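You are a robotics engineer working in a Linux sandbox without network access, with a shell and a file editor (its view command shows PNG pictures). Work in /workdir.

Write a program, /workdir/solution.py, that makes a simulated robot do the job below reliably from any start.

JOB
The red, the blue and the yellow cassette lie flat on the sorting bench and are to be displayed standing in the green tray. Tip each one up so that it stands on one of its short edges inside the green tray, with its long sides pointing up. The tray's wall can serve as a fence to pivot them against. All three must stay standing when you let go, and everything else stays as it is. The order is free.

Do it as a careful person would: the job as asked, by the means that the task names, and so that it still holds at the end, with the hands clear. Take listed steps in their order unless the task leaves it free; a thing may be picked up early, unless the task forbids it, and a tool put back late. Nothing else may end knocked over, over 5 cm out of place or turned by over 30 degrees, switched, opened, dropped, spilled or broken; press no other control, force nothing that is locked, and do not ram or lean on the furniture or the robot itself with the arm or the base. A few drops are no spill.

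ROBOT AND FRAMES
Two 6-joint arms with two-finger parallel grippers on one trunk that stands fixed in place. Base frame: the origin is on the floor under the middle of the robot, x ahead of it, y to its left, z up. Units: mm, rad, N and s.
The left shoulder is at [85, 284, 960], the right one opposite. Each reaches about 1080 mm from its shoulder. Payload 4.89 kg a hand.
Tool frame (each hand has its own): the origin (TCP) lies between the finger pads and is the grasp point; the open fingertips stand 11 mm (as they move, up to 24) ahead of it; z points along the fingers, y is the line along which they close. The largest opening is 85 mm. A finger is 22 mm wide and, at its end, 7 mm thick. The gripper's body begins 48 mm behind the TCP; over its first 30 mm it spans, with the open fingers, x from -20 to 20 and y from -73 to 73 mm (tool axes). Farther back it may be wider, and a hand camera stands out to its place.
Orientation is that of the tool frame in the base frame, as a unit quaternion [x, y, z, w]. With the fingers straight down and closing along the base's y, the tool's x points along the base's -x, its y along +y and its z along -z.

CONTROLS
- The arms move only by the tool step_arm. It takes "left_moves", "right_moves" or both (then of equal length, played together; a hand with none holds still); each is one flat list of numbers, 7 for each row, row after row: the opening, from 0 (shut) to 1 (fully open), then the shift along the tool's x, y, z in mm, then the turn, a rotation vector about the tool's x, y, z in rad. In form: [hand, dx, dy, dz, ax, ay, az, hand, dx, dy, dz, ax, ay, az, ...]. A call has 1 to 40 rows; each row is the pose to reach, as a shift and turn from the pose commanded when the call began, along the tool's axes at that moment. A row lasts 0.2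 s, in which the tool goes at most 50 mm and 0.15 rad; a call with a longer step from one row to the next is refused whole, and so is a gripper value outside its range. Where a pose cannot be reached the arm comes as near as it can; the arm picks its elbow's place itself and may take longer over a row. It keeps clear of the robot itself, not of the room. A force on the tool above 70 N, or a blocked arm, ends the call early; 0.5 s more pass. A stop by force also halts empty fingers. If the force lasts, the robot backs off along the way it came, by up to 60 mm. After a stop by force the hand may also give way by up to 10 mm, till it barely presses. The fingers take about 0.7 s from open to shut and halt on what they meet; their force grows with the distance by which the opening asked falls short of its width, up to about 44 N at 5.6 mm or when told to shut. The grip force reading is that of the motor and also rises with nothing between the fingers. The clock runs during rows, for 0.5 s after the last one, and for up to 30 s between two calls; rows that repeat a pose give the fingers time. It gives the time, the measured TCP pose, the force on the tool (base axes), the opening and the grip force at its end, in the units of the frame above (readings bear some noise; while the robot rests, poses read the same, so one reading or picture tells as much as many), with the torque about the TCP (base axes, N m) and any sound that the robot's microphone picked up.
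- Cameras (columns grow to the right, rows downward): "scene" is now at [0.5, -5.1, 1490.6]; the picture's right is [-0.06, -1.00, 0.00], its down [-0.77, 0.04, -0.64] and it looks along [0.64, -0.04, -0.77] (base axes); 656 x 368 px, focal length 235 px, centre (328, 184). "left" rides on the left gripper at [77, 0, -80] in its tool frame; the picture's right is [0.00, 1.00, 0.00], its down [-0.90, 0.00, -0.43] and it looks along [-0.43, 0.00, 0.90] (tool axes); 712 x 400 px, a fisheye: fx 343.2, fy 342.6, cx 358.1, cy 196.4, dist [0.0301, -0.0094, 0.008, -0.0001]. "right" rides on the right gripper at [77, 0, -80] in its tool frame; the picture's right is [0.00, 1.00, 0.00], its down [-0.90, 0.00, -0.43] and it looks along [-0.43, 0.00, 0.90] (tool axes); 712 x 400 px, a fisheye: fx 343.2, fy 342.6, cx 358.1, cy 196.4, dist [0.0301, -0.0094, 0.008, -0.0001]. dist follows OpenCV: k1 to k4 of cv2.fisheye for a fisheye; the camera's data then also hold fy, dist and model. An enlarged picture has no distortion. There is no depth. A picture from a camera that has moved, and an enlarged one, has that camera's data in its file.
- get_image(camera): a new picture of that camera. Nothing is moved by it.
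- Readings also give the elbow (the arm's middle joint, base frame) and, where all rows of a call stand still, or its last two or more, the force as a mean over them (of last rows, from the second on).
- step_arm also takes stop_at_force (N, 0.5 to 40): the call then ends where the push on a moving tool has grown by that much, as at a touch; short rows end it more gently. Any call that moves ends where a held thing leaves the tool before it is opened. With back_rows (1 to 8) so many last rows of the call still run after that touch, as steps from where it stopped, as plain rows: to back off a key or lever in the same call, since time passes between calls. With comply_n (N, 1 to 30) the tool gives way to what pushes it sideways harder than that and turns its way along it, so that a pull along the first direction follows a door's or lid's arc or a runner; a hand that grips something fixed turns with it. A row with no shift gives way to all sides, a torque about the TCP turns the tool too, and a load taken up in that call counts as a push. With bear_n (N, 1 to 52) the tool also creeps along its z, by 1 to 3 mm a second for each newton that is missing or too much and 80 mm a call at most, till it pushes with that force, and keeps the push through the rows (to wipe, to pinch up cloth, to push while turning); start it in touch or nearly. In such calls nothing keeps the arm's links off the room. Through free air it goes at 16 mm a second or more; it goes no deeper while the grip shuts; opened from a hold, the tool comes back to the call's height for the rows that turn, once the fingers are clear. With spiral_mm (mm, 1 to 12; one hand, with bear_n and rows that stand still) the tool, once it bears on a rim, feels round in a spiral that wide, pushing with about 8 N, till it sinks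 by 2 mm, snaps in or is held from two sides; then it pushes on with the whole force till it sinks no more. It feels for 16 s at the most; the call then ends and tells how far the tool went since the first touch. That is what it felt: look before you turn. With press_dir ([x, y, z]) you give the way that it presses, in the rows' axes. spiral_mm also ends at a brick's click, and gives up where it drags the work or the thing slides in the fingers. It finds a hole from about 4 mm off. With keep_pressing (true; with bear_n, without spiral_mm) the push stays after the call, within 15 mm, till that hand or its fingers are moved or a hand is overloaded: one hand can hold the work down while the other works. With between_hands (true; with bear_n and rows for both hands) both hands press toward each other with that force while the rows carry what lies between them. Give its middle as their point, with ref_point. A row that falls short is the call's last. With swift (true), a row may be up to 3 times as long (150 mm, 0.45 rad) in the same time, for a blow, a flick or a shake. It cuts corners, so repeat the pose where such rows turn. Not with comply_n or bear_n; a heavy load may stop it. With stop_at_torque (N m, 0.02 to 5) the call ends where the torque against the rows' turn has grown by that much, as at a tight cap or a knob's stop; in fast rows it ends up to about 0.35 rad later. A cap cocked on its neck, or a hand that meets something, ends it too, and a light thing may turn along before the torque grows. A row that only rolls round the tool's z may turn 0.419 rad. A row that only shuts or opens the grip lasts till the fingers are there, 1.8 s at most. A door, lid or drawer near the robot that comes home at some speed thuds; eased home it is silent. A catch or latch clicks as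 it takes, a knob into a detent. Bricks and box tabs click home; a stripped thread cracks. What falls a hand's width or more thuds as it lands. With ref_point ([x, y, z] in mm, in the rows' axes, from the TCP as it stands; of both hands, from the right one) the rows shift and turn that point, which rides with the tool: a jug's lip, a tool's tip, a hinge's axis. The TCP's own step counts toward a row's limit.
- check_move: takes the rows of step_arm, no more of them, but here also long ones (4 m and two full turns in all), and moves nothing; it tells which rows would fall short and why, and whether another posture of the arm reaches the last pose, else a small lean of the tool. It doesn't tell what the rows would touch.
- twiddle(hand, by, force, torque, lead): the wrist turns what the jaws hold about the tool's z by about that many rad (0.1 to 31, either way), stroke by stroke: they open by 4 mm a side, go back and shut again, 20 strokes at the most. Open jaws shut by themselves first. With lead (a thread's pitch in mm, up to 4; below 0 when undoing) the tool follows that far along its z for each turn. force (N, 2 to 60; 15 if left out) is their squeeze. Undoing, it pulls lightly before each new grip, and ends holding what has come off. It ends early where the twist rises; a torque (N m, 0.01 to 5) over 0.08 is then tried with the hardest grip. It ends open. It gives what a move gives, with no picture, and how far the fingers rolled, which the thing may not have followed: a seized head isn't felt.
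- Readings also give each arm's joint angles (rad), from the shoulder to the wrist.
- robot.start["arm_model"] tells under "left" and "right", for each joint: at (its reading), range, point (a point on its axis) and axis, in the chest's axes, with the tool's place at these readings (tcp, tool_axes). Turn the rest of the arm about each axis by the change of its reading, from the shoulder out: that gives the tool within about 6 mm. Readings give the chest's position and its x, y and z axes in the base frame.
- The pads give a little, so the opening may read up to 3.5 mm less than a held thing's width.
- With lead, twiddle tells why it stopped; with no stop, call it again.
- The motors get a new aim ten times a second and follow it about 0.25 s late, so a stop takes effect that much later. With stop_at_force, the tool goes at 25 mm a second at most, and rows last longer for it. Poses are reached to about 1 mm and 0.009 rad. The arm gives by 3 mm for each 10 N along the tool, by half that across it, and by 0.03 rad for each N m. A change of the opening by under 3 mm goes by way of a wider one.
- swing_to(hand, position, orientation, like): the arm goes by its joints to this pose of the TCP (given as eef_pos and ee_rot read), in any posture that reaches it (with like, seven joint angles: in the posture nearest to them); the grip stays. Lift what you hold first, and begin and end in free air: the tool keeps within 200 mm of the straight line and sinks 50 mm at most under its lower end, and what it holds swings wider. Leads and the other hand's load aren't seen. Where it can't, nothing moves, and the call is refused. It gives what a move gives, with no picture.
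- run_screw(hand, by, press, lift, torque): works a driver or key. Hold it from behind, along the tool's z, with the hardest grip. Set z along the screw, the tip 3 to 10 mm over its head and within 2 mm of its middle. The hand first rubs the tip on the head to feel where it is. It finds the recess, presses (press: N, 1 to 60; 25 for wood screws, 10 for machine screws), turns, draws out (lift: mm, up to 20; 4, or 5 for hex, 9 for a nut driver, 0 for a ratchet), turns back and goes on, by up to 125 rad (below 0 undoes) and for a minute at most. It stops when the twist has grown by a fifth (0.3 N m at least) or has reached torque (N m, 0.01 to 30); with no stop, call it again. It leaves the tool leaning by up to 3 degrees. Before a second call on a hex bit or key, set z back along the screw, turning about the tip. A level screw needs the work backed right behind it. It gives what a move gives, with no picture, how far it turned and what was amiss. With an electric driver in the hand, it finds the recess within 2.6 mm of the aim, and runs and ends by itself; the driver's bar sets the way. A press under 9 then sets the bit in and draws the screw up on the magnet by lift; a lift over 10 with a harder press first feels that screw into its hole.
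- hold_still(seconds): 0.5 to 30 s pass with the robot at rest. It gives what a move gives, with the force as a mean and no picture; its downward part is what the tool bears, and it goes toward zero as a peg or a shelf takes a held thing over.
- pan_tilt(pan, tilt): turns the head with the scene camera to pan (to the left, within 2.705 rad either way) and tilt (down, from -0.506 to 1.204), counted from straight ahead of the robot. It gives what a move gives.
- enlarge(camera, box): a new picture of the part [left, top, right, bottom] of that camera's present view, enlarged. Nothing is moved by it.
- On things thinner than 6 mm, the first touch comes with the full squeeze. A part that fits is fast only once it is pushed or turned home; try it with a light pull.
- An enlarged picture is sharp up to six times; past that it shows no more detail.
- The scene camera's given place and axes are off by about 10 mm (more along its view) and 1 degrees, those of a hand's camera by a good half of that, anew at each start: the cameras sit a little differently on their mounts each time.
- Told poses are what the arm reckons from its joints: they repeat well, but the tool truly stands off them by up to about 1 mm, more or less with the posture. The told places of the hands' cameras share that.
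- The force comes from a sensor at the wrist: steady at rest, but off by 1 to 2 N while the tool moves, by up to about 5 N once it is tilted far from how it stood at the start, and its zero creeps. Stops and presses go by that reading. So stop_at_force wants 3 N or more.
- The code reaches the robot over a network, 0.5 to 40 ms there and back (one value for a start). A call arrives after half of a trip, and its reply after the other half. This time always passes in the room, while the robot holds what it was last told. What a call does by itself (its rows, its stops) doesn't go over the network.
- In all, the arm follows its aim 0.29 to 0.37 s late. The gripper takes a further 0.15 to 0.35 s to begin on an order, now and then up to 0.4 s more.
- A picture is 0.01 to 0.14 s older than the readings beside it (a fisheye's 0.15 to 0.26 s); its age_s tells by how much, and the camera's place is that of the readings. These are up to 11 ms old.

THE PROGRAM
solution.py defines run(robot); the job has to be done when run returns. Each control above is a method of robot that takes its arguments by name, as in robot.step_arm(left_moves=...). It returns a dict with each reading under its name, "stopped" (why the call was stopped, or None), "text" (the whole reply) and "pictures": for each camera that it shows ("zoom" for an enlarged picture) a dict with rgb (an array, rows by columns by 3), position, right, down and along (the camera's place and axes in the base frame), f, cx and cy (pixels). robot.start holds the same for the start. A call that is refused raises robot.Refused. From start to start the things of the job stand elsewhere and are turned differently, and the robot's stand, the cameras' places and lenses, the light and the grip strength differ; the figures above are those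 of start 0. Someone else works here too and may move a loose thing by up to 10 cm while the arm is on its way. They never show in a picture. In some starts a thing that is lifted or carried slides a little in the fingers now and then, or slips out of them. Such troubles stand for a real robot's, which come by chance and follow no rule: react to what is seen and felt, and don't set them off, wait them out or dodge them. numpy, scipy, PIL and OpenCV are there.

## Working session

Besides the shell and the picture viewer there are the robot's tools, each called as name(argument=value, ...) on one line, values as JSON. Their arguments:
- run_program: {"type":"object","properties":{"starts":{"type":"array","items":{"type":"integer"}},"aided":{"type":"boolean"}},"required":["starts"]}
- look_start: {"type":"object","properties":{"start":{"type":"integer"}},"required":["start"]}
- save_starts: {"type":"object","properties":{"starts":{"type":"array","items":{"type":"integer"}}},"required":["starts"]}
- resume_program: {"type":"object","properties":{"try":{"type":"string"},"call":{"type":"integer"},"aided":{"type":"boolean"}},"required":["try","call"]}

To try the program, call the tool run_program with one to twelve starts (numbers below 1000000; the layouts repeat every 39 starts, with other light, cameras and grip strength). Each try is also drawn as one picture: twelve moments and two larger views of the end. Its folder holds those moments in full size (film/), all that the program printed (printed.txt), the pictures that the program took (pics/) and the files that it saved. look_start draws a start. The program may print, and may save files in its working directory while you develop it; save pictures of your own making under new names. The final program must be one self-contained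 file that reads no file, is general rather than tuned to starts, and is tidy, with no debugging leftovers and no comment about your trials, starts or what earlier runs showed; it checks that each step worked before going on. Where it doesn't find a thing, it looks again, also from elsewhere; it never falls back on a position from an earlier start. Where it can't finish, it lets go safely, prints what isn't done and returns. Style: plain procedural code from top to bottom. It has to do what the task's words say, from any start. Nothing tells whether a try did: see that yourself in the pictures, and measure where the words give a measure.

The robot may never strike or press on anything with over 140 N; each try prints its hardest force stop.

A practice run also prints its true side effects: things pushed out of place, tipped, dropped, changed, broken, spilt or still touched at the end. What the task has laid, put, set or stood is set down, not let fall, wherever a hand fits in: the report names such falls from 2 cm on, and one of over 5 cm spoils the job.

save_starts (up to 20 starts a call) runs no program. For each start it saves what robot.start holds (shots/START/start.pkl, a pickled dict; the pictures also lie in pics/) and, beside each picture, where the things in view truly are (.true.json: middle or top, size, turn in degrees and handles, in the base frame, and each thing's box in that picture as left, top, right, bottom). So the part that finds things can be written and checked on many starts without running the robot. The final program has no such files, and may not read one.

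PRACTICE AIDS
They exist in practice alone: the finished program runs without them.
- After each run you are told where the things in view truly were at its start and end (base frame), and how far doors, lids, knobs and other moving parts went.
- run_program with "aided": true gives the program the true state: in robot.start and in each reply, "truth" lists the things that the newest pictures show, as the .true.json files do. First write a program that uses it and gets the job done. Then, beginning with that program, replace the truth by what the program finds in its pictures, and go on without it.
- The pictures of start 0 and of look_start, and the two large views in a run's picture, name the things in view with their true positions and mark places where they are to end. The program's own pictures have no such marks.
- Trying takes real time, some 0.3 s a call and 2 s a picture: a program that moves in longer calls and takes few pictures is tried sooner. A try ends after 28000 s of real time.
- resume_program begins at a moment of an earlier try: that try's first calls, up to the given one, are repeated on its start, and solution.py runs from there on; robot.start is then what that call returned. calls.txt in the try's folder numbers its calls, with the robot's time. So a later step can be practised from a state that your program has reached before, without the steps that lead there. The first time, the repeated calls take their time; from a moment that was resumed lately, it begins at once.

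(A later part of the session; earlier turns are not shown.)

```bash
cd /workdir && cat src/p3.py
```

```text
# ---------------------------------------------------------------- the arms

UPPER_ARM, FOREARM, WRIST_OFFSET, WRIST_LINK, HAND_LENGTH = 425.0, 392.0, 134.0, 100.0, 242.0
JOINT_LOW = np.array([-2.9, -1.6, 0.0, -1.1, 0.5, -2.95])
JOINT_HIGH = np.array([2.9, 1.9, 2.7, 4.6, 2.52, 2.95])


def dot(a, b):
    return (a * b).sum(-1)


def shoulder(hand):
    """Where the axes of an arm's first two joints cross."""
    return np.array([60.0, 420 * SIDE[hand], 960])


def arm_chain(hand, joints):
    """Tool poses, and balls round the forearm and wrist, for arrays of joint angles."""
    s, q = SIDE[hand], joints[..., None]
    ahead = np.cos(q[..., 0, :]) * (1, 0, 0) - s * np.sin(q[..., 0, :]) * (0, 1, 0)
    across = np.cross(UP, ahead)
    upper, fore, link = (ahead * np.sin(a) + UP * np.cos(a) for a in (
        q[..., 1, :], q[..., 1, :] + q[..., 2, :], q[..., 1, :] + q[..., 2, :] - q[..., 3, :] + np.pi / 2))
    elbow = shoulder(hand) + UPPER_ARM * upper
    first = elbow + FOREARM * fore
    second = first - s * WRIST_OFFSET * across
    z = np.cross(across, link) * np.sin(q[..., 4, :]) - s * across * np.cos(q[..., 4, :])
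    x = s * np.cross(z, link) * np.sin(q[..., 5, :]) - link * np.cos(q[..., 5, :])
    poses = np.zeros(joints.shape[:-1] + (4, 4))
    poses[..., :3, :] = np.stack([x, np.cross(z, x), z, second + WRIST_LINK * link + HAND_LENGTH * z], -1)
    poses[..., 3, 3] = 1
    centres = [first - length * fore for length in (0, 60, 120, 190)]
    centres += [first + s * 20 * across, (first + second) / 2, second - 25 * link, second + 35 * link]
    return poses, np.stack(centres, -2)


def arm_joints(hand, poses):
    """Joint angles for arrays of tool poses, and the slack in mm: below zero, out of reach."""
    s, x, z = SIDE[hand], poses[..., :3, 0], poses[..., :3, 2]
    wrist = poses[..., :3, 3] - HAND_LENGTH * z - shoulder(hand)
    radius = np.maximum(np.hypot(wrist[..., 0], wrist[..., 1]), WRIST_OFFSET)
    heading = np.arctan2(wrist[..., 1], wrist[..., 0]) + s * np.arcsin(WRIST_OFFSET / radius)
    ahead = np.stack([np.cos(heading), np.sin(heading), 0 * heading], -1)
    across = np.cross(UP, ahead)
    link = np.cross(z, across)
    sine = np.linalg.norm(link, axis=-1) + 1e-9
    link /= sine[..., None]
    out, high = dot(wrist - WRIST_LINK * link, ahead), (wrist - WRIST_LINK * link)[..., 2]
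    span = np.hypot(out, high)
    elbow = np.arccos(np.clip((span ** 2 - UPPER_ARM ** 2 - FOREARM ** 2) / (2 * UPPER_ARM * FOREARM), -1, 1))
    upper = np.arctan2(out, high) - np.arctan2(FOREARM * np.sin(elbow), UPPER_ARM + FOREARM * np.cos(elbow))
    joints = np.stack([-s * heading, upper, elbow, upper + elbow + np.arctan2(link[..., 2], dot(link, ahead)),
                       np.arctan2(sine, -s * dot(z, across)),
                       s * np.arctan2(dot(x, np.cross(z, link)), -dot(x, link))], -1)
    in_range = 100 * np.minimum(joints - JOINT_LOW, JOINT_HIGH - joints).min(-1)
    own_side = np.minimum(wrist[..., 0] - 220, s * wrist[..., 1] + 620)
    return joints, np.min([UPPER_ARM + FOREARM - 7 - span, in_range, own_side], axis=0)


# ---------------------------------------------------------------- room to move

CASSETTE_BALLS = np.array([(x, y, 0, 6) for x in np.linspace(-45, 45, 6) for y in np.linspace(-27, 27, 4)])


def ball_centres(poses, balls):
    return np.einsum("...ij,bj->...bi", poses[..., :3, :3], balls[:, :3]) + poses[..., None, :3, 3]


def grid_cells(points):
    cells = np.rint((points - GRID_ORIGIN) / GRID_CELL).astype(int)
    return tuple(np.moveaxis(np.clip(cells, 0, np.array(GRID_SHAPE) - 1), -1, 0))


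def box_distance(points, pose, half):
    outside = abs(apply(inverse(pose), points)) - half
    return np.linalg.norm(np.maximum(outside, 0), axis=-1) + np.minimum(outside.max(-1), 0)


def distance_field(heights, boxes):
    """Distance from each grid point to the clutter, leaving out the boxes (pose, half sizes) and thin specks."""
    cells = np.argwhere(GRID_CELL * np.arange(GRID_SHAPE[2]) < heights[..., None])
    for pose, half in boxes:
        cells = cells[box_distance(GRID_ORIGIN + GRID_CELL * cells, pose, half) > 11]
    solid = np.zeros(GRID_SHAPE, bool)
    solid[tuple(cells.T)] = True
    wide, bulky = (ndimage.binary_opening(solid.any(2), np.ones((size, size))) for size in (2, 6))
    solid &= np.where(heights < 15, bulky, wide)[..., None]
    squares = np.full(GRID_SHAPE, 75.0 ** 2, np.float32)
    for level in np.flatnonzero(solid.any((0, 1))):
        across = ndimage.distance_transform_edt(~solid[..., level]).astype(np.float32)
        np.minimum(squares, across[..., None] ** 2 + np.float32(np.arange(GRID_SHAPE[2]) - level) ** 2, out=squares)
    return GRID_CELL * np.sqrt(squares)


def distance(job, points, without):
    """Distance from points to the clutter, the tray's walls and all cassettes but one."""
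    local = abs(apply(inverse(job.tray), points)) - TRAY
    rim = np.hypot(*np.moveaxis(np.maximum(local[..., :2], 0), -1, 0)) + np.minimum(local[..., :2].max(-1), 0)
    wall = np.hypot(np.maximum(abs(rim + 3.7) - 3.7, 0), np.maximum(local[..., 2], 0))
    nearest = np.minimum(job.field[grid_cells(points)] + np.maximum(points[..., 2] - BENCH - 284, 0), wall)
    for colour, pose in job.cassettes.items():
        if colour != without:
            nearest = np.minimum(nearest, box_distance(points, pose, CASSETTE))
    return nearest


def bench_margin(job, points):
    return job.bench[grid_cells(points)[:2]]


def cassette_room(job, poses, colour):
    return distance(job, ball_centres(poses, CASSETTE_BALLS), colour).min(-1) - CASSETTE[2]


def arm_room(job, hand, poses, opening, colour=None):
    """Free room round the hand and arm at these tool poses; under -20 where out of reach."""
    joints, slack = arm_joints(hand, poses)
    for posture in job.blocked[hand]:
        slack = np.minimum(slack, 100 * (abs(joints - posture).max(-1) - 0.1))
    room = slack - 20
    within = slack >= 0
    balls = gripper_balls(opening)
    arm = arm_chain(hand, joints[within])[1]
    centres = np.concatenate([ball_centres(poses[within], balls), arm], -2)
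    radii = np.concatenate([balls[:, 3], np.full(arm.shape[-2], 54.0)])
    over_bench = centres[..., 2] - BENCH + np.where(np.arange(len(radii)) < 16, 25, 0)
    room[within] = np.maximum((np.minimum(distance(job, centres, colour), over_bench) - radii).min(-1), -20)
    return room


# ---------------------------------------------------------------- plans

def raised(hand, pose, by):
    """The tool pose lifted, and drawn toward the shoulder as far as the arm's reach calls for."""
    inward = (shoulder(hand) - pose[:3, 3]) * (1, 1, 0)
    options = np.array([shifted(pose, by * UP + share * inward) for share in np.linspace(0, 0.3, 31)])
    return options[np.argmax(arm_joints(hand, options)[1] >= 3)]


def plan_path(job, hand, goal):
    """Poses of the empty hand along the lowest way through joint space that keeps clear, and its room."""
    start = tool_pose(job, hand)
    best = None, -np.inf, None
    for height in (0, 930, 970, 1010, 1060, 1120):
        lifted = [raised(hand, pose, height - pose[2, 3]) for pose in (start, goal) if pose[2, 3] < height]
        stops = arm_joints(hand, np.array([start, *lifted, goal]))[0]
        poses = arm_chain(hand, np.vstack([np.linspace(a, b, 60) for a, b in zip(stops, stops[1:])]))[0]
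        room = np.minimum(arm_room(job, hand, poses, job.opening[hand]), poses[:, 2, 3] - BENCH - 60)
        from_ends = np.minimum(*(np.linalg.norm(poses[:, :3, 3] - p[:3, 3], axis=1) for p in (start, goal)))
        spare = (room - np.minimum(min(room[0], room[-1]) - 4 + 0.2 * from_ends, 28)).min()
        if spare > best[1]:
            best = poses, spare, room.min()
        if spare >= 0:
            break
    return best[0], best[2]


def tip_pose(x, height, yaw, lean, opening):
    """The leaning hand whose fingertips' lowest edge is at (x, 0, height)."""
    return hand_pose((x, 0, height), yaw, lean) @ frame((11 * np.sign(lean), 0, -fingertip(opening)))


def grasp_choices(leans, insets):
    """Tool poses in a cassette's frame that grip it across its width, by face and end, and a cost for each."""
    ways = list(itertools.product(leans, insets))
    tools = [tip_pose(-inset, 1.3 - CASSETTE[2], 0, np.radians(lean), 2 * CASSETTE[1]) for lean, inset in ways]
    choices = [np.diag([end, end * face, face, 1]) @ tools for face in (1, -1) for end in (1, -1)]
    return np.array(choices), np.array([0.4 * abs(lean - 45) + 0.25 * abs(inset - 24) for lean, inset in ways])


def hover_over(tools):
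    """The tool drawn back and up."""
    hover = tools.copy()
    hover[..., :3, 3] += 45 * UP - 25 * tools[..., :3, 2]
    return hover


def grasp_room(job, hand, tools, colour, opening=OPEN):
    return np.minimum(*(arm_room(job, hand, poses, opening, colour) for poses in (tools, hover_over(tools))))


def gripped(held):
    """Where the closing fingers put a cassette: square to them and midway between them."""
    y = np.array([0.0, np.sign(held[1, 1]), 0.0])
    z = held[:3, 2] * (1, 0, 1) / np.hypot(held[0, 2], held[2, 2])
    return frame(held[:3, 3] * (1, 0, 1), np.column_stack([np.cross(y, z), y, z]))


def facing_hand(held):
    """The half turn, if any, that points a held cassette's x to its free end and its z to the hand."""
    x, _, z = np.sign(apply(inverse(held), (0, 0, -100)))
    return np.diag([-x, -x * z, z, 1])


def tipped(held, edge, heading, pitch):
    """Poses of a held cassette that is tipped up by pitch about the lower edge of its free end."""
    edge, heading, pitch = np.reshape(edge, (-1, 3)), np.ravel(heading), np.ravel(pitch)
    poses = np.tile(np.eye(4), (len(edge), 1, 1))
    poses[:, :3, :3] = Rotation.from_euler("ZY", np.column_stack([heading, pitch])).as_matrix()
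    poses[:, :3, 3] = edge
    return poses @ frame(CASSETTE * (-1, 0, 1)) @ facing_hand(held)


def tipping(held, pose):
    """The edge, heading and pitch that tipped() takes to come closest to a pose."""
    pose = pose @ facing_hand(held)
    return apply(pose, CASSETTE * (1, 0, -1)), np.arctan2(-pose[0, 1], pose[1, 1]), np.arctan2(-pose[2, 0], pose[2, 2])


def in_tray(job, pose):
    return np.all(abs(apply(inverse(job.tray), pose[:3, 3]))[:2] < TRAY[:2] - 5)


def level_under(job, pose):
    return TRAY_FLOOR if in_tray(job, pose) else BENCH


def is_flat(job, pose):
    return abs(pose[2, 2]) > np.cos(0.07) and pose[2, 3] < level_under(job, pose) + CASSETTE[2] + 9


def stands_in_tray(job, pose):
    return abs(pose[2, 0]) > np.cos(0.2) and abs(pose[2, 3] - TRAY_FLOOR - CASSETTE[0]) < 12 and in_tray(job, pose)


def down_in_tray(job):
    """The cassettes that lie or lean in the tray and are still to be taken up."""
    return [colour for colour, pose in job.cassettes.items()
            if in_tray(job, pose) and not stands_in_tray(job, pose) and job.steps[colour] < MOST_STEPS]


def stand_spots(job, colour):
    """Spots to stand a cassette on, their costs, and the heading of the tray's back.

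    The tray fills from the back. While another cassette is down in it, the spots are on the bench round it.
    """
    away = (yaw_of(job.tray) + np.pi / 4) % (np.pi / 2) - np.pi / 4
    floor = frame((*job.tray[:2, 3], TRAY_FLOOR), away * UP)
    if set(down_in_tray(job)) - {colour}:
        spots = apply(floor, [(r * np.cos(a), r * np.sin(a), BENCH - TRAY_FLOOR)
                              for r in (250, 300, 350) for a in np.radians(np.arange(0, 360, 12))])
        return spots, np.maximum(130 - bench_margin(job, spots), 0) + 0.05 * abs(spots[:, 0] - 750), away
    done = sum(stands_in_tray(job, pose) for other, pose in job.cassettes.items() if other != colour)
    x, y = np.mgrid[-72:73:18, -72:73:18].reshape(2, -1)
    costs = 0.25 * abs(x - 54 + 54 * done) + 0.08 * abs(y - 36 * (-1) ** done)
    return apply(floor, np.column_stack([x, y, 0 * x])), costs, away


def plan_stand(job, hand, held, colour):
    """The best place to stand a held cassette, and its room."""
    spots, costs, away = stand_spots(job, colour)
    turns = np.radians(np.arange(-180, 180, 15))
    places = np.vstack([[tipped(held, (0, 0, 0), away + np.pi + turn, np.pi / 2)[0]] * len(spots) for turn in turns])
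    places[:, :3, 3] = np.tile(spots + CASSETTE[0] * UP, (len(turns), 1))
    tools = places @ inverse(held)
    room = np.minimum(grasp_room(job, hand, tools, colour), cassette_room(job, places, colour) - 5)
    room = np.minimum(room, arm_room(job, hand, shifted(tools, OVER_RIM * UP), OPEN, colour))
    best = np.argmax(np.minimum(room, 20) + 3 * np.minimum(room, 8) - (costs + 8 * abs(turns[:, None])).ravel())
    return places[best], room[best]


def plan_carry(job, hand, colour, held, start, goal):
    """Tool poses that take a held cassette from start to upright at goal, their least room and their cost.

    It goes straight, or first draws away from the bench's edge, or swings toward the shoulder for want of reach.
    """
    first, last = tipping(held, start)[0], tipping(held, goal)[0]
    straight, corners = carry_along(job, hand, colour, held, start, goal, [first, last]), []
    if bench_margin(job, first) < 80:
        ring = first + [(60 * np.cos(a), 60 * np.sin(a), 0) for a in np.radians(np.arange(0, 360, 15))]
        corners.append(ring[np.argmax(bench_margin(job, ring))])
    if straight[1] < 5:
        middle = (first + last) / 2
        corners += [middle + share * (shoulder(hand) - middle) for share in (0.12, 0.24)]
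    bent = [carry_along(job, hand, colour, held, start, goal, [first, corner, last]) for corner in corners]
    return min([straight, *bent], key=lambda plan: plan[2])


def carry_along(job, hand, colour, held, start, goal, track):
    """The carry in which the cassette's lower edge keeps over a track of straight legs.

    The pads barely overlap a flat cassette, so it is tipped up as early and as low as reach and room allow.
    The search runs over the distance gone, the height, the pitch and the heading.
    """
    (edge, heading, pitch), (last_edge, last_heading, _) = tipping(held, start), tipping(held, goal)
    turn = (last_heading - heading) % (2 * np.pi)
    legs = [np.linspace(a, b, int(np.linalg.norm((b - a)[:2]) / 35) + 2)[1:] for a, b in zip(track, track[1:])]
    spots = np.vstack([edge, *legs])
    lifted = edge[2] + 1.5 + CASSETTE[1] * abs(start[2, 1])
    heights = np.union1d(lifted, last_edge[2] + np.array([-50, -25, 0, 28, 58, 90]))
    pitches = np.linspace(pitch, np.pi / 2, int(abs(np.pi / 2 - pitch) / 0.265) + 2)
    turns = [np.linspace(a, b, int((b - a) / 0.38) + 1, endpoint=False) for a, b in ((0, turn), (turn, 2 * np.pi))]
    headings = heading + np.hstack(turns)
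    spot, height, pitch, heading = np.meshgrid(range(len(spots)), heights, pitches, headings, indexing="ij")
    poses = tipped(held, np.concatenate([spots[spot, :2], height[..., None]], -1), heading, pitch)
    tools = poses @ inverse(held)
    nodes = np.arange(len(poses)).reshape(spot.shape)

    lowest = poses[:, 2, 3] - abs(poses[:, 2, :3]) @ CASSETTE - BENCH
    on_the_spot = np.isin(nodes, nodes[0, ..., 0]).ravel()
    room = np.minimum(arm_room(job, hand, tools, 2 * CASSETTE[1], colour), cassette_room(job, poses, colour))
    room = np.minimum(room, np.where(on_the_spot & (lowest > -1), 30, 2 * lowest + 8))
    below = poses[:, :3, 3] * (1, 1, 0) + (BENCH + 8) * UP
    over_things = np.minimum(distance(job, below, colour), box_distance(below, job.tray, TRAY)) < 45
    risk = (0.1 + np.cos(pitch.ravel()) ** 2) * (1 + np.maximum(lowest, 0) / 40 * (1 + 2 * over_things))
    risk += 2.5 * np.maximum(1 - bench_margin(job, below) / 90, 0)
    cost = risk + 0.01 * np.maximum(24 - room, 0) ** 2 + np.maximum(7 - room, 0) ** 2

    here, there = [], []
    for step in itertools.product((-1, 0, 1), repeat=4):
        if step > (0, 0, 0, 0):
            inside = tuple(slice(max(-d, 0), n - max(d, 0)) for d, n in zip(step[:3], nodes.shape))
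            here.append(nodes[inside].ravel())
            there.append(np.roll(nodes, np.negative(step), (0, 1, 2, 3))[inside].ravel())
    here, there = np.hstack(here), np.hstack(there)
    wrist = arm_joints(hand, tools)[0][:, 5]
    seconds = 0.02 + np.hypot(np.linalg.norm(tools[here, :3, 3] - tools[there, :3, 3], axis=1) / 175,
                              np.linalg.norm(tools[here, :3, :3] - tools[there, :3, :3], axis=(1, 2)))
    weights = seconds * (cost[here] + cost[there]) / 2 + 1e5 * (abs(wrist[here] - wrist[there]) > 2)
    first = nodes[0, np.searchsorted(heights, lifted), 0, 0]
    totals, before = csgraph.dijkstra(csr_matrix((weights, (here, there)), (len(poses),) * 2), False, first, True)
    way = [nodes[-1, np.searchsorted(heights, last_edge[2]), -1, len(turns[0])]]
    while way[-1] != first:
        way.append(before[way[-1]])
    return tools[way[::-1]], room[way[:-1]].min(), totals[way[0]]


def plan_grasp(job, colour):
    """The hand and tool pose that serve best for the grasp, the carry and the tray, and the least room of these."""
    pose = job.cassettes[colour]
    choices, costs = grasp_choices((25, 30, 35, 40, 45, 50, 65, 80), (15, 24, 31))
    options = []
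    for hand, tools in itertools.product(SIDE, pose @ choices):
        room = grasp_room(job, hand, tools, colour)
        score = np.minimum(room, 20) + 3 * np.minimum(room, 8) - costs + 0.01 * SIDE[hand] * pose[1, 3]
        for failed_hand, failed in job.failed:
            score -= 15 * (failed_hand == hand) * (abs(tools - failed)[:, :3].max((1, 2)) < 8)
        best = np.argmax(score)
        options.append((score[best], hand, tools[best], room[best]))
    best = (-np.inf, None, None, None)
    for score, hand, tool, room in sorted(options, key=lambda option: -option[0]):
        if score > best[0] and room > -5:
            held = inverse(tool) @ pose
            place, at_place = plan_stand(job, hand, held, colour)
            _, on_the_way, cost = plan_carry(job, hand, colour, held, pose, shifted(place, OVER_RIM * UP))
            score -= 0.5 * max(15 - at_place, 0) + 3 * max(8 - at_place, 0) + 1.5 * cost
            room = min(room, at_place + 4, on_the_way + 4)
        elif best[1]:
            continue
        if score > best[0]:
            best = score, hand, tool, room
    return best[1:]


def slide_ways(job, colour):
    """Straight and bowed ways along which a lying cassette can slide, the turn on each, and what each gains."""
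    pose = job.cassettes[colour]
    steps, share = np.arange(-150, 151, 25), np.linspace(0, 1, 9)[:, None]
    moves = np.array([share * (x, y, turn) + bow * share * (1 - share) * (-y, x, 0) for x in steps for y in steps
                      for turn in np.radians(np.arange(-60, 61, 15)) for bow in (0, -0.6, 0.6)
                      if np.hypot(x, y) <= 150 and (not bow or np.hypot(x, y) > 60)])
    ways = np.zeros(moves.shape[:2] + (4, 4)) + pose
    ways[..., :2, 3] += moves[..., :2]
    ways[..., :3, :3] = (Rotation.from_rotvec(moves.reshape(-1, 3) * UP).as_matrix() @ pose[:3, :3]).reshape(-1, 9, 3, 3)
    room = cassette_room(job, ways, colour)
    on_bench = bench_margin(job, ball_centres(ways[:, -1], CASSETTE_BALLS)).min(-1) > 20
    stays = ~moves.any((1, 2))
    free = stays | on_bench & (room.min(1) >= np.minimum(room[:, 0] - 2, 8))
    moves, ways, room = moves[free], ways[free], room[free]
    choices, costs = grasp_choices((30, 38, 45), (24,))
    gain = np.max([np.minimum(grasp_room(job, hand, ways[:, -1, None, None] @ choices[:2], colour), 25) - costs
                   for hand in SIDE], axis=(0, 2, 3))
    gain -= 3 * np.maximum(12 - cassette_room(job, shifted(ways[:, -1], 30 * UP), colour), 0)
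    length = np.linalg.norm(np.diff(moves[..., :2], axis=1), axis=2).sum(1)
    effort = 0.04 * length + 2 * abs(moves[:, -1, 2]) + 0.2 * np.maximum(20 - room[:, 3:].min(1), 0)
    return ways, moves[:, -1, 2], gain - gain[stays[free]] - effort


def press_choices(opening, spots, leans):
    """Tool poses in a lying cassette's frame that have both fingertips on its upper face."""
    presses = np.array([frame((*spot, 0)) @ tip_pose(0, CASSETTE[2], np.radians(yaw), np.radians(lean), opening)
                        for spot in spots for yaw in range(0, 360, 10) for lean in leans])
    middle = presses[:, :3, 3] + fingertip(opening) * presses[:, :3, 2]
    middle -= 11 * np.sign(presses[:, 2, :1]) * presses[:, :3, 0]
    spread = abs(presses[:, :2, 1]) * (opening / 2 + 3.5)
    return presses[np.all(abs(middle[:, :2]) + spread < CASSETTE[:2] - 6, axis=1)]


def plan_slide(job, colour):
    """A stroke that leaves a cassette easier to grasp: hand, opening, tool poses, its end pose; or None.

    Only widely set fingertips can turn it. The last resort is to draw it by its rim, with little room to spare.
    """
    ways, turns, gains = slide_ways(job, colour)
    best, best_score = None, 2
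    middle, leans = [(0, 0), (0, -12), (0, 12)], (-40, -30, -12, 12, 25, 35, 45, 52)
    rim = list(itertools.product((-40, -20, 0, 20, 40), (-22, 0, 22)))
    for opening, presses, least in ((70, press_choices(70, middle, leans), 6),
                                    (20, press_choices(20, middle + [(x, 0) for x in (-28, -15, 15, 28)], leans), 6),
                                    (0, press_choices(0, rim, (12, 30, 40, 45, 49, 53)), 2)):
        for hand in SIDE if opening or not best else ():
            tools = ways[0, 0] @ presses
            usable = presses[grasp_room(job, hand, tools, colour, opening) > least]
            for i in np.argsort(-gains):
                if gains[i] <= best_score or not len(usable):
                    break
                if turns[i] and opening < 70:
                    continue
                strokes = ways[i] @ usable[:, None]
                with_lift = np.concatenate([strokes, hover_over(strokes[:, -1:])], 1)
                room = arm_room(job, hand, with_lift, opening, colour).min(1)
                score = gains[i] - 0.6 * np.maximum(22 - room, 0) - 0.05 * np.linalg.norm(usable[:, :2, 3], axis=1)
                k = np.argmax(np.where(room > least, score, -np.inf))
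                if room[k] > least and score[k] > best_score:
                    best, best_score = (hand, opening, strokes[k], ways[i, -1]), score[k]
    return best


def plan_topple(job, colour):
    """A stroke of the shut fingers that draws a leaning or standing cassette down flat, clear of the others."""
    pose, level = job.cassettes[colour], level_under(job, job.cassettes[colour])
    axis = np.argmax(abs(pose[2, :3]))
    top = pose[:3, 3] + np.sign(pose[2, axis]) * CASSETTE[axis] * pose[:3, axis]
    presses = np.array([frame(top) @ tip_pose(0, 0, yaw, lean, 0)
                        for yaw in np.radians(np.arange(0, 360, 15)) for lean in (-0.4, -0.15, 0.15, 0.4)])
    standing = [other for name, other in job.cassettes.items() if name != colour and stands_in_tray(job, other)]
    best, best_score = None, -np.inf
    for face in (pose, pose @ frame(turn=(np.pi, 0, 0))):
        downhill = face[:3, 2] * (1, 1, 0) / (np.linalg.norm(face[:2, 2]) + 1e-9)
        flat = frame(turn=np.cross(downhill, UP) * np.arccos(np.clip(face[2, 2], -1, 1))) @ face
        end = lying(*(face[:2, 3] + (face[2, 3] - level + 8) * downhill[:2]), yaw_of(flat), level)
        outline = ball_centres(end, CASSETTE_BALLS)
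        if face[2, 2] < -0.12 or any(box_distance(outline, other, CASSETTE).min() < 18 for other in standing):
            continue
        strokes = np.array([presses, shifted(presses, 35 * downhill)])
        sunk = shifted(strokes[1], max(level + 2 * CASSETTE[2] - top[2], -45) * UP)
        landing = min(cassette_room(job, end, colour), bench_margin(job, end[:3, 3]) - 70, 25)
        for hand in SIDE:
            room = np.minimum(arm_room(job, hand, np.array([*strokes, sunk, hover_over(presses)]), 0, colour).min(0), 22)
            k = np.argmax(room + 10 * abs(presses[:, 2, 2]))
            if room[k] > 3 and room[k] + landing > best_score:
                best, best_score = (hand, 0, strokes[:, k], end), room[k] + landing
    return best
```

```bash
cd /workdir && cat src/p4.py; cat src/dev.py; cat x7.py
```

```text
# ---------------------------------------------------------------- moves

def tool_pose(job, hand):
    return frame(job.reading[hand + "_eef_pos"], Rotation.from_quat(job.reading[hand + "_ee_rot"]).as_matrix())


def spaced(poses, step):
    """Poses on the way through these, after the first, at most step mm apart."""
    poses = np.array(poses)
    gaps = [max(np.divide(gap_between(a, b), (step, min(0.13, step / 100)))) + 1e-6 for a, b in zip(poses, poses[1:])]
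    marks = np.cumsum([0, *gaps])
    at = np.linspace(0, marks[-1], int(marks[-1]) + 2)[1:]
    turns = Slerp(marks, Rotation.from_matrix(poses[:, :3, :3]))(at).as_matrix()
    positions = np.column_stack([np.interp(at, marks, poses[:, axis, 3]) for axis in range(3)])
    return [frame(position, turn) for position, turn in zip(positions, turns)]


def follow(job, hand, poses, step=40, **guard):
    """Move the tool through poses, step mm a row. False if it was stopped or the arm can't go that way."""
    while len(poses):
        start = tool_pose(job, hand)
        poses = spaced([start, *poses], step)
        now, poses = poses[:23], poses[23:]
        rows = [(job.opening[hand] / OPEN, *apply(inverse(start), pose[:3, 3]), *turn_between(start, pose))
                for pose in now + now[-1:]]
        moves = {hand + "_moves": np.ravel(rows).tolist()}
        try:
            short = re.search(r"fall short: row (\d+)", job.robot.check_move(**moves)["text"])
            if short:
                job.blocked[hand].append(arm_joints(hand, now[min(int(short[1]), len(now)) - 1])[0])
                return False
            job.reading = job.robot.step_arm(**moves, **guard)
        except job.robot.Refused:
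            return False
        if job.reading["stopped"] or differ(tool_pose(job, hand), now[-1], 10, 0.08):
            return False
    return True


def feel_toward(job, hand, goal, step):
    """Go straight and slowly toward goal. True if the hand met something on the way."""
    return not follow(job, hand, [goal], step, stop_at_force=4)


def set_grip(job, hand, opening):
    job.opening[hand] = opening
    job.reading = job.robot.step_arm(**{hand + "_moves": [opening / OPEN, 0, 0, 0, 0, 0, 0]})


def is_holding(job, hand):
    return abs(job.reading[hand + "_opening"] - 2 * CASSETTE[1]) < 4


def travel(job, hand, goal):
    """Take the empty hand to goal, by feel where the way is tight and where it ends low. True if it got there."""
    path, room = plan_path(job, hand, goal)
    way = [*path[1:-1], goal]
    brisk = max((i + 1 for i, pose in enumerate(way) if room >= 0 and pose[2, 3] > BENCH + 135), default=0)
    return follow(job, hand, way[:brisk]) and follow(job, hand, way[brisk:], stop_at_force=8)


def park(job, hand):
    goal = hand_pose((480, 520 * SIDE[hand], 1130), np.pi, 0)
    job.opening[hand] = OPEN
    return gap_between(tool_pose(job, hand), goal)[0] < 10 or travel(job, hand, goal)


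def take_turn(job, hand):
    """Make this the working hand, with the other one out of the way."""
    job.hand = hand
    return all(park(job, other) for other in SIDE if other != hand)


# ---------------------------------------------------------------- looking

def look(job, hand):
    picture = job.robot.get_image(camera=hand)["pictures"][hand]
    return make_view(picture, hand, tool_pose(job, hand), job.reading[hand + "_opening"], job.mount[hand])


def cassette_boxes(job, without=None):
    return [(pose, CASSETTE + 2) for colour, pose in job.cassettes.items() if colour != without]


def view_of(job, view, colour):
    """The view, with the tray's walls and the other cassettes known to hide what is behind them."""
    walls = [(job.tray @ frame(side * (TRAY - 3) * across), np.where(across, 4, TRAY + 1))
             for across in np.eye(3)[:2] for side in (-1, 1)]
    return dict(view, screens=walls + cassette_boxes(job, colour))


def settled(job, pose):
    """A seen cassette's pose, put level on the bench or the tray's floor if it is close to that."""
    return lying(*pose[:2, 3], yaw_of(pose), level_under(job, pose)) if is_flat(job, pose) else pose


def facing(view, pose):
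    """The half turn, if any, that brings a cassette's z to the side of the camera."""
    return frame(turn=(np.pi * (apply(inverse(pose), view["pose"][:3, 3])[2] < 0), 0, 0))


def refind(view, guess, spread=(5, 5, 3, 0.03, 0.03, 0.1), in_view=0.45):
    """A cassette's pose close to a guess, and how well its label or its outline shows there: 1 and over is sure.

    The label may be either way round, and the share in_view of the cassette has to be in view.
    """
    fits = []
    for turn in (0, np.pi):
        flip = facing(view, guess) @ frame(turn=turn * UP)
        pose = fit_free([(view, "label"), (view, "shell")], guess @ flip, spread, (10, 7, 5, 3, 2, 2))
        (shown, label), (_, shell) = (support(view, kind, pose) for kind in ("label", "shell"))
        fits.append((pose @ flip, max(label / 0.5, shell / 0.7) * (shown > in_view)))
        if label > 0.55:
            return fits[-1]
    return max(fits, key=lambda fit: fit[1])


def survey_views(job):
    """Rows of pictures over the whole bench; each survey takes them from other places."""
    rows, aside = [], (0, 48, -24)[job.surveys % 3]
    for hand, s in SIDE.items():
        near = [hand_pose((660 + 35 * (-1) ** k, s * (500 - 95 * k + aside), 1090), np.pi, 0.14) for k in range(6)]
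        far = [hand_pose((880 + 35 * (-1) ** k, s * (30 + 95 * k + aside), 1070), s * (0.09 * k - 0.55), 0.66)
               for k in range(7)]
        job.opening[hand] = OPEN
        if take_turn(job, hand):
            rows += [[look(job, hand) for pose in stations if travel(job, hand, pose)] for stations in (near, far)]
    job.surveys += 1
    return rows


def survey(job):
    """Look over the whole bench for the tray, the cassettes and the clutter."""
    rows = survey_views(job)
    views = [view for row in rows for view in row]
    groups = find_lying(views, "label")
    sure = [group for group in groups[:3] if len(group) > 2]
    if len(sure) > job.calibrated_on:
        job.mount, job.calibrated_on = calibrate(sure), len(sure)
        for view in views:
            view["pose"] = view["told"] @ job.mount[view["hand"]]
    tray = find_tray(views)
    if tray is None:
        return
    job.tray = tray
    job.cassettes = {colour: pose for colour, pose in job.cassettes.items() if stands_in_tray(job, pose)}
    labelled = by_colour(job, views, groups)
    standing = [colour for colour in job.cassettes if colour not in labelled]
    job.cassettes.update(labelled)
    heights, job.bench = relief(rows)
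    map_clutter(job, heights)
    for colour in standing:
        sight(job, colour)
    if missing(job):
        search(job, views)
        map_clutter(job, heights)


def by_colour(job, views, groups):
    """The poses of those sighted labels that the other views bear out, by their colour."""
    views, found = [view_of(job, view, None) for view in views], {}
    for group in groups:
        guess = max((refind(view, pose) for view, pose in group), key=lambda fit: fit[1])[0]
        pose, surety = confirm(views, "label", guess)
        if surety >= 1:
            names = [label_colour(view, pose) for view, _ in group]
            found.setdefault(max(COLOURS, key=names.count), settled(job, pose))
    return found


def map_clutter(job, heights):
    """All that stands on the bench is clutter, but for the known things. Unless one is missing, the tray holds none."""
    known = [(job.tray, TRAY), *((pose, CASSETTE) for pose in job.cassettes.values())]
    job.field = distance_field(heights, known if missing(job) else [*known, (job.tray, TRAY + (-20, -20, 70))])


def search(job, views):
    """Search for missing cassettes: closely, in any attitude, where one was lost, then label down anywhere."""
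    for lost in job.lost_at[::-1][:3]:
        if missing(job):
            views = [view_of(job, view, None) for view in views + look_around(job, lost[:2, 3])]
            adopt(job, find_resting(views, lost[:2, 3], job.cassettes.values()))
    if missing(job):
        views = [view_of(job, view, None) for view in views]
        fits = [confirm(views, "shell", group[0][1]) for group in find_lying(views, "shell")]
        adopt(job, [pose for pose, surety in fits if surety >= 1])


def adopt(job, poses):
    """Take cassettes that were found for the missing ones."""
    for pose in poses:
        if missing(job) and is_free(job, pose):
            job.cassettes[missing(job)[0]] = settled(job, pose)


def is_free(job, pose, colour=None):
    """True unless a known cassette, other than this colour's, already is at the pose."""
    return not is_near(pose, [other for other, _ in cassette_boxes(job, colour)], 25)


def find_near(job, view, colour):
    """A cassette's pose in about the plane in which it was last seen, or None."""
    view = view_of(job, view, colour)
    pose, surety = refind(view, job.cassettes[colour])
    if surety >= 1.2:
        return pose
    plane = job.cassettes[colour] @ facing(view, job.cassettes[colour])
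    fits = [(pose, surety)] + [refind(view, guess) for edges in (LABEL, SHELL + (0, 0, CASSETTE[2], 0, 0, 0))
                               for guess in match_plane(view, edges, plane, 3, 144)]
    fits = [(pose, surety) for pose, surety in fits if surety >= 1 and is_free(job, pose, colour)]
    return max(fits, key=lambda fit: fit[1])[0] if fits else None


def lookouts(job, hand, target, leans, least, used=()):
    """Tool poses, well apart and the nearest first, that show a target; least is the sine of their angle to its face."""
    poses = np.array([hand_pose(target[:3, 3], yaw, lean) @ frame((12, 0, -237))
                      for yaw in np.radians(np.arange(0, 360, 15)) for lean in leans])
    eyes = apply(inverse(target), ball_centres(poses, CAMERA[None])[:, 0])
    poses = poses[(arm_room(job, hand, poses, OPEN) > 25) & (abs(eyes[:, 2]) > least * np.linalg.norm(eyes, axis=1))]
    way = abs(arm_joints(hand, poses)[0] - arm_joints(hand, tool_pose(job, hand))[0]).sum(1)
    chosen = list(used)
    for pose in poses[np.argsort(way)]:
        if not is_near(pose @ frame(CAMERA), [other @ frame(CAMERA) for other in chosen], 150):
            chosen.append(pose)
    return chosen[len(used):]


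def look_around(job, spot):
    """Slanting pictures of a spot on the bench from all sides that the hands can reach."""
    views, target = [], frame((*spot, BENCH + 40))
    for hand in sorted(SIDE, key=lambda hand: -SIDE[hand] * spot[1]):
        poses = lookouts(job, hand, target, (1.1, -0.6), 0, [view["tool"] for view in views])
        if poses and take_turn(job, hand):
            views += [look(job, hand) for pose in poses if travel(job, hand, pose)]
    return views


def sight(job, colour):
    """Find a cassette again, from here or else from elsewhere. Forget its place if it isn't seen."""
    hand = job.hand
    pose = find_near(job, look(job, hand), colour)
    for lookout in lookouts(job, hand, job.cassettes[colour], (0.9, -0.25, -0.6), 0.6)[:3]:
        if pose is None and travel(job, hand, lookout):
            pose = find_near(job, look(job, hand), colour)
    if pose is None:
        forget(job, colour)
        return False
    job.cassettes[colour] = settled(job, pose)
    return True


def held_pose(job, view, colour, held):
    """Where a cassette sits in the hand now; as before if the view doesn't show it there."""
    view, fits = view_of(job, view, colour), [(held, 1)]
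    for along, pivot in itertools.product((0, 10, -10, 20, -20), np.radians((0, 12, -12, 24, -24))):
        guess = view["tool"] @ frame(turn=(0, pivot, 0)) @ held @ frame((along, 0, 0))
        pose, surety = refind(view, guess, (6, 2, 3, 0.02, 0.08, 0.03), 0.7)
        pose = inverse(view["tool"]) @ pose
        if not differ(pose, gripped(pose), 6, 0.15):
            fits.append((gripped(pose), surety))
            if surety >= 1.2:
                break
    return max(fits, key=lambda fit: fit[1])[0]


def tray_moved(job, view):
    """Bring the tray's pose up to date. True if it has changed."""
    view = dict(view, screens=cassette_boxes(job))
    tray, share = fit_tray([view], job.tray, (10, 6, 4, 3))
    if share < 0.55:
        tray = find_tray([view], job.tray)
    if tray is None or not differ(tray, job.tray, 11, 0.08):
        return False
    job.tray = tray
    return True


# ---------------------------------------------------------------- the steps

def approach(job, hand, colour, tool):
    """Hover over a tool pose planned on a cassette and look. The pose as seen from there, or None if it has moved."""
    before = job.cassettes[colour]
    if not (take_turn(job, hand) and travel(job, hand, hover_over(tool))):
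        job.failed.append((hand, tool))
        return None
    if not sight(job, colour) or differ(before, job.cassettes[colour], 9, 0.1):
        return None
    if differ(tool_pose(job, hand), hover_over(tool), 8, 0.05) and not travel(job, hand, hover_over(tool)):
        return None
    return job.cassettes[colour] @ inverse(before) @ tool


def slide(job, colour, hand, opening, stroke, end):
    """Press the fingertips on a cassette and draw it over the bench; one that isn't flat is followed down."""
    job.opening[hand] = opening
    start = approach(job, hand, colour, stroke[0])
    if start is None:
        return
    if not feel_toward(job, hand, shifted(start, 8 * UP), 5) and feel_toward(job, hand, shifted(start, -7 * UP), 1.5):
        touch = tool_pose(job, hand)
        if not is_flat(job, job.cassettes[colour]):
            follow(job, hand, [shifted(touch, (stroke[-1] - stroke[0])[:3, 3])], 2.5, bear_n=5)
            job.cassettes[colour] = end
        elif abs(touch[2, 3] - start[2, 3]) < 5:
            follow(job, hand, [shifted(touch, -UP * (5 if opening > 50 else 3.5))])
            sunk = UP * (tool_pose(job, hand)[2, 3] - start[2, 3])
            follow(job, hand, [shifted(pose, sunk) for pose in stroke[1:]], 5, stop_at_force=25)
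            job.cassettes[colour] = end
    lifted = shifted(tool_pose(job, hand), 10 * UP)
    follow(job, hand, [lifted, hover_over(shifted(lifted, -5 * UP))], 10)
    sight(job, colour)


def pick(job, colour, hand, planned):
    """Close the fingers on a cassette where it lies. Its pose in the tool frame, or None."""
    job.opening[hand] = OPEN
    tool = approach(job, hand, colour, planned)
    if tool is None:
        return None
    hover = hover_over(tool)
    if follow(job, hand, [hover], 20) and not feel_toward(job, hand, shifted(tool, 0.3 * (hover - tool)[:3, 3]), 5):
        feel_toward(job, hand, tool, 2.5)
    reached = tool_pose(job, hand)
    if gap_between(reached, tool)[0] < 4.5:
        set_grip(job, hand, 0)
        if is_holding(job, hand):
            return gripped(inverse(reached) @ job.cassettes[colour])
        set_grip(job, hand, OPEN)
    job.failed.append((hand, planned))
    follow(job, hand, [hover], 10)
    return None


def bring(job, colour, hand, held):
    """Tip a held cassette up and carry it over a free place in the tray. That place or None, and its pose in the hand."""
    for _ in range(6):
        place, room = plan_stand(job, hand, held, colour)
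        way = plan_carry(job, hand, colour, held, tool_pose(job, hand) @ held, shifted(place, OVER_RIM * UP))[0]
        arrived = follow(job, hand, way)
        if not is_holding(job, hand):
            break
        view = look(job, hand)
        held = held_pose(job, view, colour, held)
        job.cassettes[colour] = view["tool"] @ held
        fits = grasp_room(job, hand, (place @ inverse(held))[None], colour)[0] > min(room, 10) - 4
        if not tray_moved(job, view) and arrived and fits:
            return place, held
    return None, held


def set_down(job, colour, hand, held, place):
    """Lower a held cassette till it rests on the tray's floor, upright; it may shift in the fingers meanwhile."""
    for _ in range(5):
        tool = place @ inverse(held)
        above = max(job.cassettes[colour][2, 3] - place[2, 3], 14)
        follow(job, hand, [shifted(tool, above * UP), shifted(tool, 14 * UP)], 15)
        touched = is_holding(job, hand) and feel_toward(job, hand, shifted(tool, -15 * UP), 1.8)
        if not is_holding(job, hand):
            break
        view = look(job, hand)
        held = held_pose(job, view, colour, held)
        job.cassettes[colour] = view["tool"] @ held
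        if touched and abs(job.cassettes[colour][2, 0]) > np.cos(np.radians(2.5)):
            return True
    return False


def stand(job, colour, hand, held):
    """Stand a held cassette in the tray, let go and see that it stays. Failing that, put it down where it is."""
    place, held = bring(job, colour, hand, held)
    if (place is None or not set_down(job, colour, hand, held, place)) and is_holding(job, hand):
        feel_toward(job, hand, shifted(tool_pose(job, hand), -200 * UP), 3)
        job.cassettes[colour] = tool_pose(job, hand) @ held
    if is_holding(job, hand):
        job.fallen.discard(colour)
        set_grip(job, hand, OPEN)
        follow(job, hand, [hover_over(tool_pose(job, hand))], 8)
        sight(job, colour)
    else:
        job.fallen.add(colour)
        job.cassettes[colour] = tool_pose(job, hand) @ held
        forget(job, colour)
        travel(job, hand, raised(hand, tool_pose(job, hand), 80))


def forget(job, colour):
    """Mark a cassette as one to search for."""
    job.lost_at.append(job.cassettes.pop(colour))


def missing(job):
    return [colour for colour in COLOURS if colour not in job.cassettes]


def unfinished(job):
    return [colour for colour in COLOURS if colour in missing(job) or not stands_in_tray(job, job.cassettes[colour])]


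def move(job, colour, hand, tool):
    held = pick(job, colour, hand, tool)
    if held is not None:
        stand(job, colour, hand, held)


def make_room(job, beside):
    """Take the standing cassette that is nearest to a pose out of the tray. False if none can be gripped."""
    standing = [colour for colour in COLOURS if colour not in unfinished(job)]
    for colour in sorted(standing, key=lambda colour: gap_between(job.cassettes[colour], beside)[0]):
        hand, tool, room = plan_grasp(job, colour)
        if room > 2:
            move(job, colour, hand, tool)
            return True
    return False


def work_on(job, colour):
    """Take the next step on a cassette: draw it to where it can be gripped, or pick it up and stand it."""
    job.steps[colour] += 1
    pose, stroke = job.cassettes[colour], None
    hand, tool, room = plan_grasp(job, colour)
    if stands_in_tray(job, pose) and (room < 6 or job.steps[colour] > 8):
        job.fallen.discard(colour)
        return
    if is_flat(job, pose):
        stroke = plan_slide(job, colour) if room < (9 if job.steps[colour] <= 4 else 3) else None
    elif room < 3 or abs(pose[2, 1]) > 0.2:
        stroke = plan_topple(job, colour)
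    if stroke:
        slide(job, colour, *stroke)
    elif room < 3 and colour in down_in_tray(job) and make_room(job, pose):
        return
    elif room < -3:
        job.steps[colour] += 4
        forget(job, colour)
    else:
        move(job, colour, hand, tool)


def next_colour(job):
    """One that is down in the tray, else the farthest; one that gives trouble waits. None if there is none to try.

    One that fell and happens to stand in the tray is also taken up again, to be set down properly.
    """
    wanted = {*unfinished(job), *job.fallen}
    colours = [colour for colour in job.cassettes if colour in wanted and job.steps[colour] < MOST_STEPS]
    return min(down_in_tray(job) or colours, default=None,
               key=lambda colour: (job.steps[colour] // 5, -job.cassettes[colour][0, 3]))


def new_job(robot):
    return SimpleNamespace(
        robot=robot, reading=robot.start, hand="left", opening=dict.fromkeys(SIDE, OPEN),
        mount=dict.fromkeys(SIDE, frame()), calibrated_on=0, surveys=0,
        tray=frame(), cassettes={}, field=np.full(GRID_SHAPE, 300, np.float32), bench=None,
        steps=dict.fromkeys(COLOURS, 0), failed=[], blocked={hand: [] for hand in SIDE}, lost_at=[], fallen=set())


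def run(robot):
    job = new_job(robot)
    while True:
        if missing(job) and job.surveys < MOST_SURVEYS:
            survey(job)
        elif next_colour(job):
            work_on(job, next_colour(job))
        elif unfinished(job) or all([sight(job, colour) for colour in COLOURS]) and not unfinished(job):
            break
    for hand in SIDE:
        park(job, hand)
    for colour in unfinished(job):
        print(f"Not done: the {colour} cassette does not stand in the tray.")


# ---- dev logging
import pickle, time, traceback
np.set_printoptions(precision=1, suppress=True, linewidth=200)
_LOG = dict(views=[], jobs=[])
_N = [0]
_LINES = []
_EV = []
def _p(*a): _LINES.append(f"[{_N[0]}] " + " ".join(str(x) for x in a))
def _fmt(x):
    if isinstance(x, np.ndarray) and x.shape == (4, 4):
        return f"<{x[0,3]:.1f},{x[1,3]:.1f},{x[2,3]:.1f} yaw{np.degrees(yaw_of(x)):.0f} xz{np.degrees(np.arcsin(np.clip(x[2,0],-1,1))):.1f} zz{x[2,2]:.2f}>"
    if isinstance(x, np.ndarray): return f"arr{x.shape}"
    if isinstance(x, (tuple, list)): return "(" + ",".join(_fmt(y) for y in x[:6]) + ")"
    if isinstance(x, (float, np.floating)): return f"{x:.1f}"
    if isinstance(x, (SimpleNamespace, dict, type({}.values()))): return ""
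    return str(x)
def _wrap(name):
    f = globals()[name]
    def g(*a, **k):
        r = f(*a, **k)
        _p(name, *[_fmt(x) for x in a], "->", _fmt(r))
        if name == "slide": _EV.append(("slide-" if a[3] else "TOPPLE-") + a[1][0])
        if name == "make_room": _EV.append("MADEROOM" if r else "noroom")
        if name == "find_resting": _EV.append("resting%d" % len(r))
        if name == "pick": _EV.append(("pick-" if r is not None else "NOPICK-") + a[1][0])
        if name == "sight" and not r: _EV.append("UNSEEN-" + a[1][0])
        if name == "tray_moved" and r: _EV.append("traymoved")
        if name == "set_down": _EV.append("set")
        if name == "held_pose" and r is a[3]: _EV.append("noheld")
        if name == "travel" and not r: _EV.append("TRAVELFAIL")
        return r
    globals()[name] = g
for _n in "plan_grasp plan_slide find_near held_pose pick slide bring set_down sight tray_moved approach plan_topple find_resting make_room".split():
    if _n in globals(): _wrap(_n)
_tr = travel
def travel(job, hand, goal):
    r = _tr(job, hand, goal)
    if not r: _EV.append("TRAVELFAIL"); _p("travel failed", hand, _fmt(goal), _fmt(tool_pose(job, hand)))
    return r
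_look = look
def look(job, hand):
    v = _look(job, hand)
    _LOG["views"].append({k: x for k, x in v.items() if k not in ("channels", "free")} | dict(opening=job.reading[hand + "_opening"], truth=_LOG.get("truth"), call=_N[0]))
    if not _LOG.get("surveying"):
        _p(f"look #{len(_LOG['views']) - 1}", hand, _fmt(v["tool"]), job.reading[hand + "_opening"], [(t["name"][0], t["centre"], t["yaw"], t.get("tilt")) for t in _LOG.get("truth") or [] if t["name"] in ("cassette", "tray")])
    return v
_pp = plan_path
def plan_path(job, hand, goal):
    r = _pp(job, hand, goal)
    if r[1] < 3: _p("   tight path", round(r[1], 1), _fmt(goal), "top", r[0][:, 2, 3].max().round())
    return r
_br = bring
def bring(job, colour, hand, held):
    global plan_carry
    keep = plan_carry
    def logged(*a):
        r = keep(*a)
        _p("   carry room %.1f cost %.1f" % r[1:], " ".join(f"{np.degrees(tipping(a[3], w @ a[3])[2]):.0f}/{tipping(a[3], w @ a[3])[0][2] - 800:.0f}" for w in r[0]))
        return r
    plan_carry = logged
    r = _br(job, colour, hand, held)
    plan_carry = keep
    return r
_svv = survey_views
def survey_views(job):
    _LOG["surveying"] = True
    _p("survey from view", len(_LOG["views"]))
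    r = _svv(job)
    _LOG["surveying"] = False
    return r
_la = look_around
def look_around(job, spot):
    _LOG["surveying"] = True
    n = len(_LOG["views"])
    r = _la(job, spot)
    _p("ring views", n, len(_LOG["views"]), spot)
    _LOG["surveying"] = False
    return r
_sv = survey
def survey(job):
    _sv(job)
    _EV.append("survey%d" % len(job.cassettes))
    _p("survey", {c: _fmt(p) for c, p in job.cassettes.items()}, _fmt(job.tray), [m[:3, 3] for m in job.mount.values()])
    _LOG["jobs"].append({k: (x.astype(np.float16) if k == "field" else pickle.loads(pickle.dumps(x))) for k, x in vars(job).items() if k not in ("robot", "reading")})
class _Robot:
    def __init__(s, r): s.r = r; s.start = r.start; s.Refused = r.Refused
    def __getattr__(s, n):
        def call(**k):
            _N[0] += 1
            r = getattr(s.r, n)(**k)
            if n == "get_image": _LOG["truth"] = r.get("truth")
            if r.get("stopped"):
                h = "left" if "left_moves" in k else "right"
                _p(f"  stop t={r.get('time')}", r["stopped"], r[h + "_eef_pos"], r[h + "_contact_force"], r[h + "_opening"])
                if "left the tool" in r["stopped"]: _EV.append("DROP")
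                elif "stop_at_force" not in k: _EV.append("STOP")
            if "sound" in r and r["sound"]: _p("  sound", r["sound"])
            return r
        return call
_run = run
def run(robot):
    try:
        _run(_Robot(robot))
    except Exception:
        print(traceback.format_exc())
    print(" ".join(_EV))
    open("log.txt", "w").write("\n".join(_LINES) + "\n")
    pickle.dump(_LOG, open("log.pkl", "wb"))

# ---- practice: open the fingers at a random moment of a carry, to practise the recovery
_bring2 = bring
_done = []
def bring(job, colour, hand, held):
    rng = np.random.default_rng(int(job.robot.start['left_eef_pos'][0] * 10) + 7 * len(_EV) + SEED)
    if colour in _done or len(_done) >= 3:
        return _bring2(job, colour, hand, held)
    _done.append(colour)
    place, _ = plan_stand(job, hand, held, colour)
    way = spaced([tool_pose(job, hand), *plan_carry(job, hand, colour, held, tool_pose(job, hand) @ held, shifted(place, OVER_RIM * UP))[0]], 40)
    k = min(len(way), int(len(way) * rng.uniform(0.45, 1.1)))
    follow(job, hand, way[:max(k - 4, 1)])
    start = tool_pose(job, hand)
    now = spaced([start, *way[max(k - 4, 1):k + 2], way[min(k + 1, len(way) - 1)]], 40)
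    rows = [(0.85 if i >= 2 else 0, *apply(inverse(start), p[:3, 3]), *turn_between(start, p)) for i, p in enumerate(now + now[-1:] * 4)]
    job.reading = job.robot.step_arm(**{hand + '_moves': np.ravel(rows).tolist()})
    set_grip(job, hand, OPEN)
    _EV.append("LETFALL"); _p("LETFALL", colour)
    return None, held
_survey3 = survey
def survey(job):
    n = len(_LOG['views'])
    _survey3(job)
    T = {}
    for v in _LOG['views'][n:]:
        for t in v['truth'] or []:
            if t['name'] == 'cassette': T[tuple(t['centre'])] = t['tilt']
    _p("   truth", T)
    _EV.append("tilts" + "/".join(f"{t:.0f}@{c[2]-800:.0f}" for c, t in T.items() if (t, c[2]) not in ((0, 806), (90, 854))))
```

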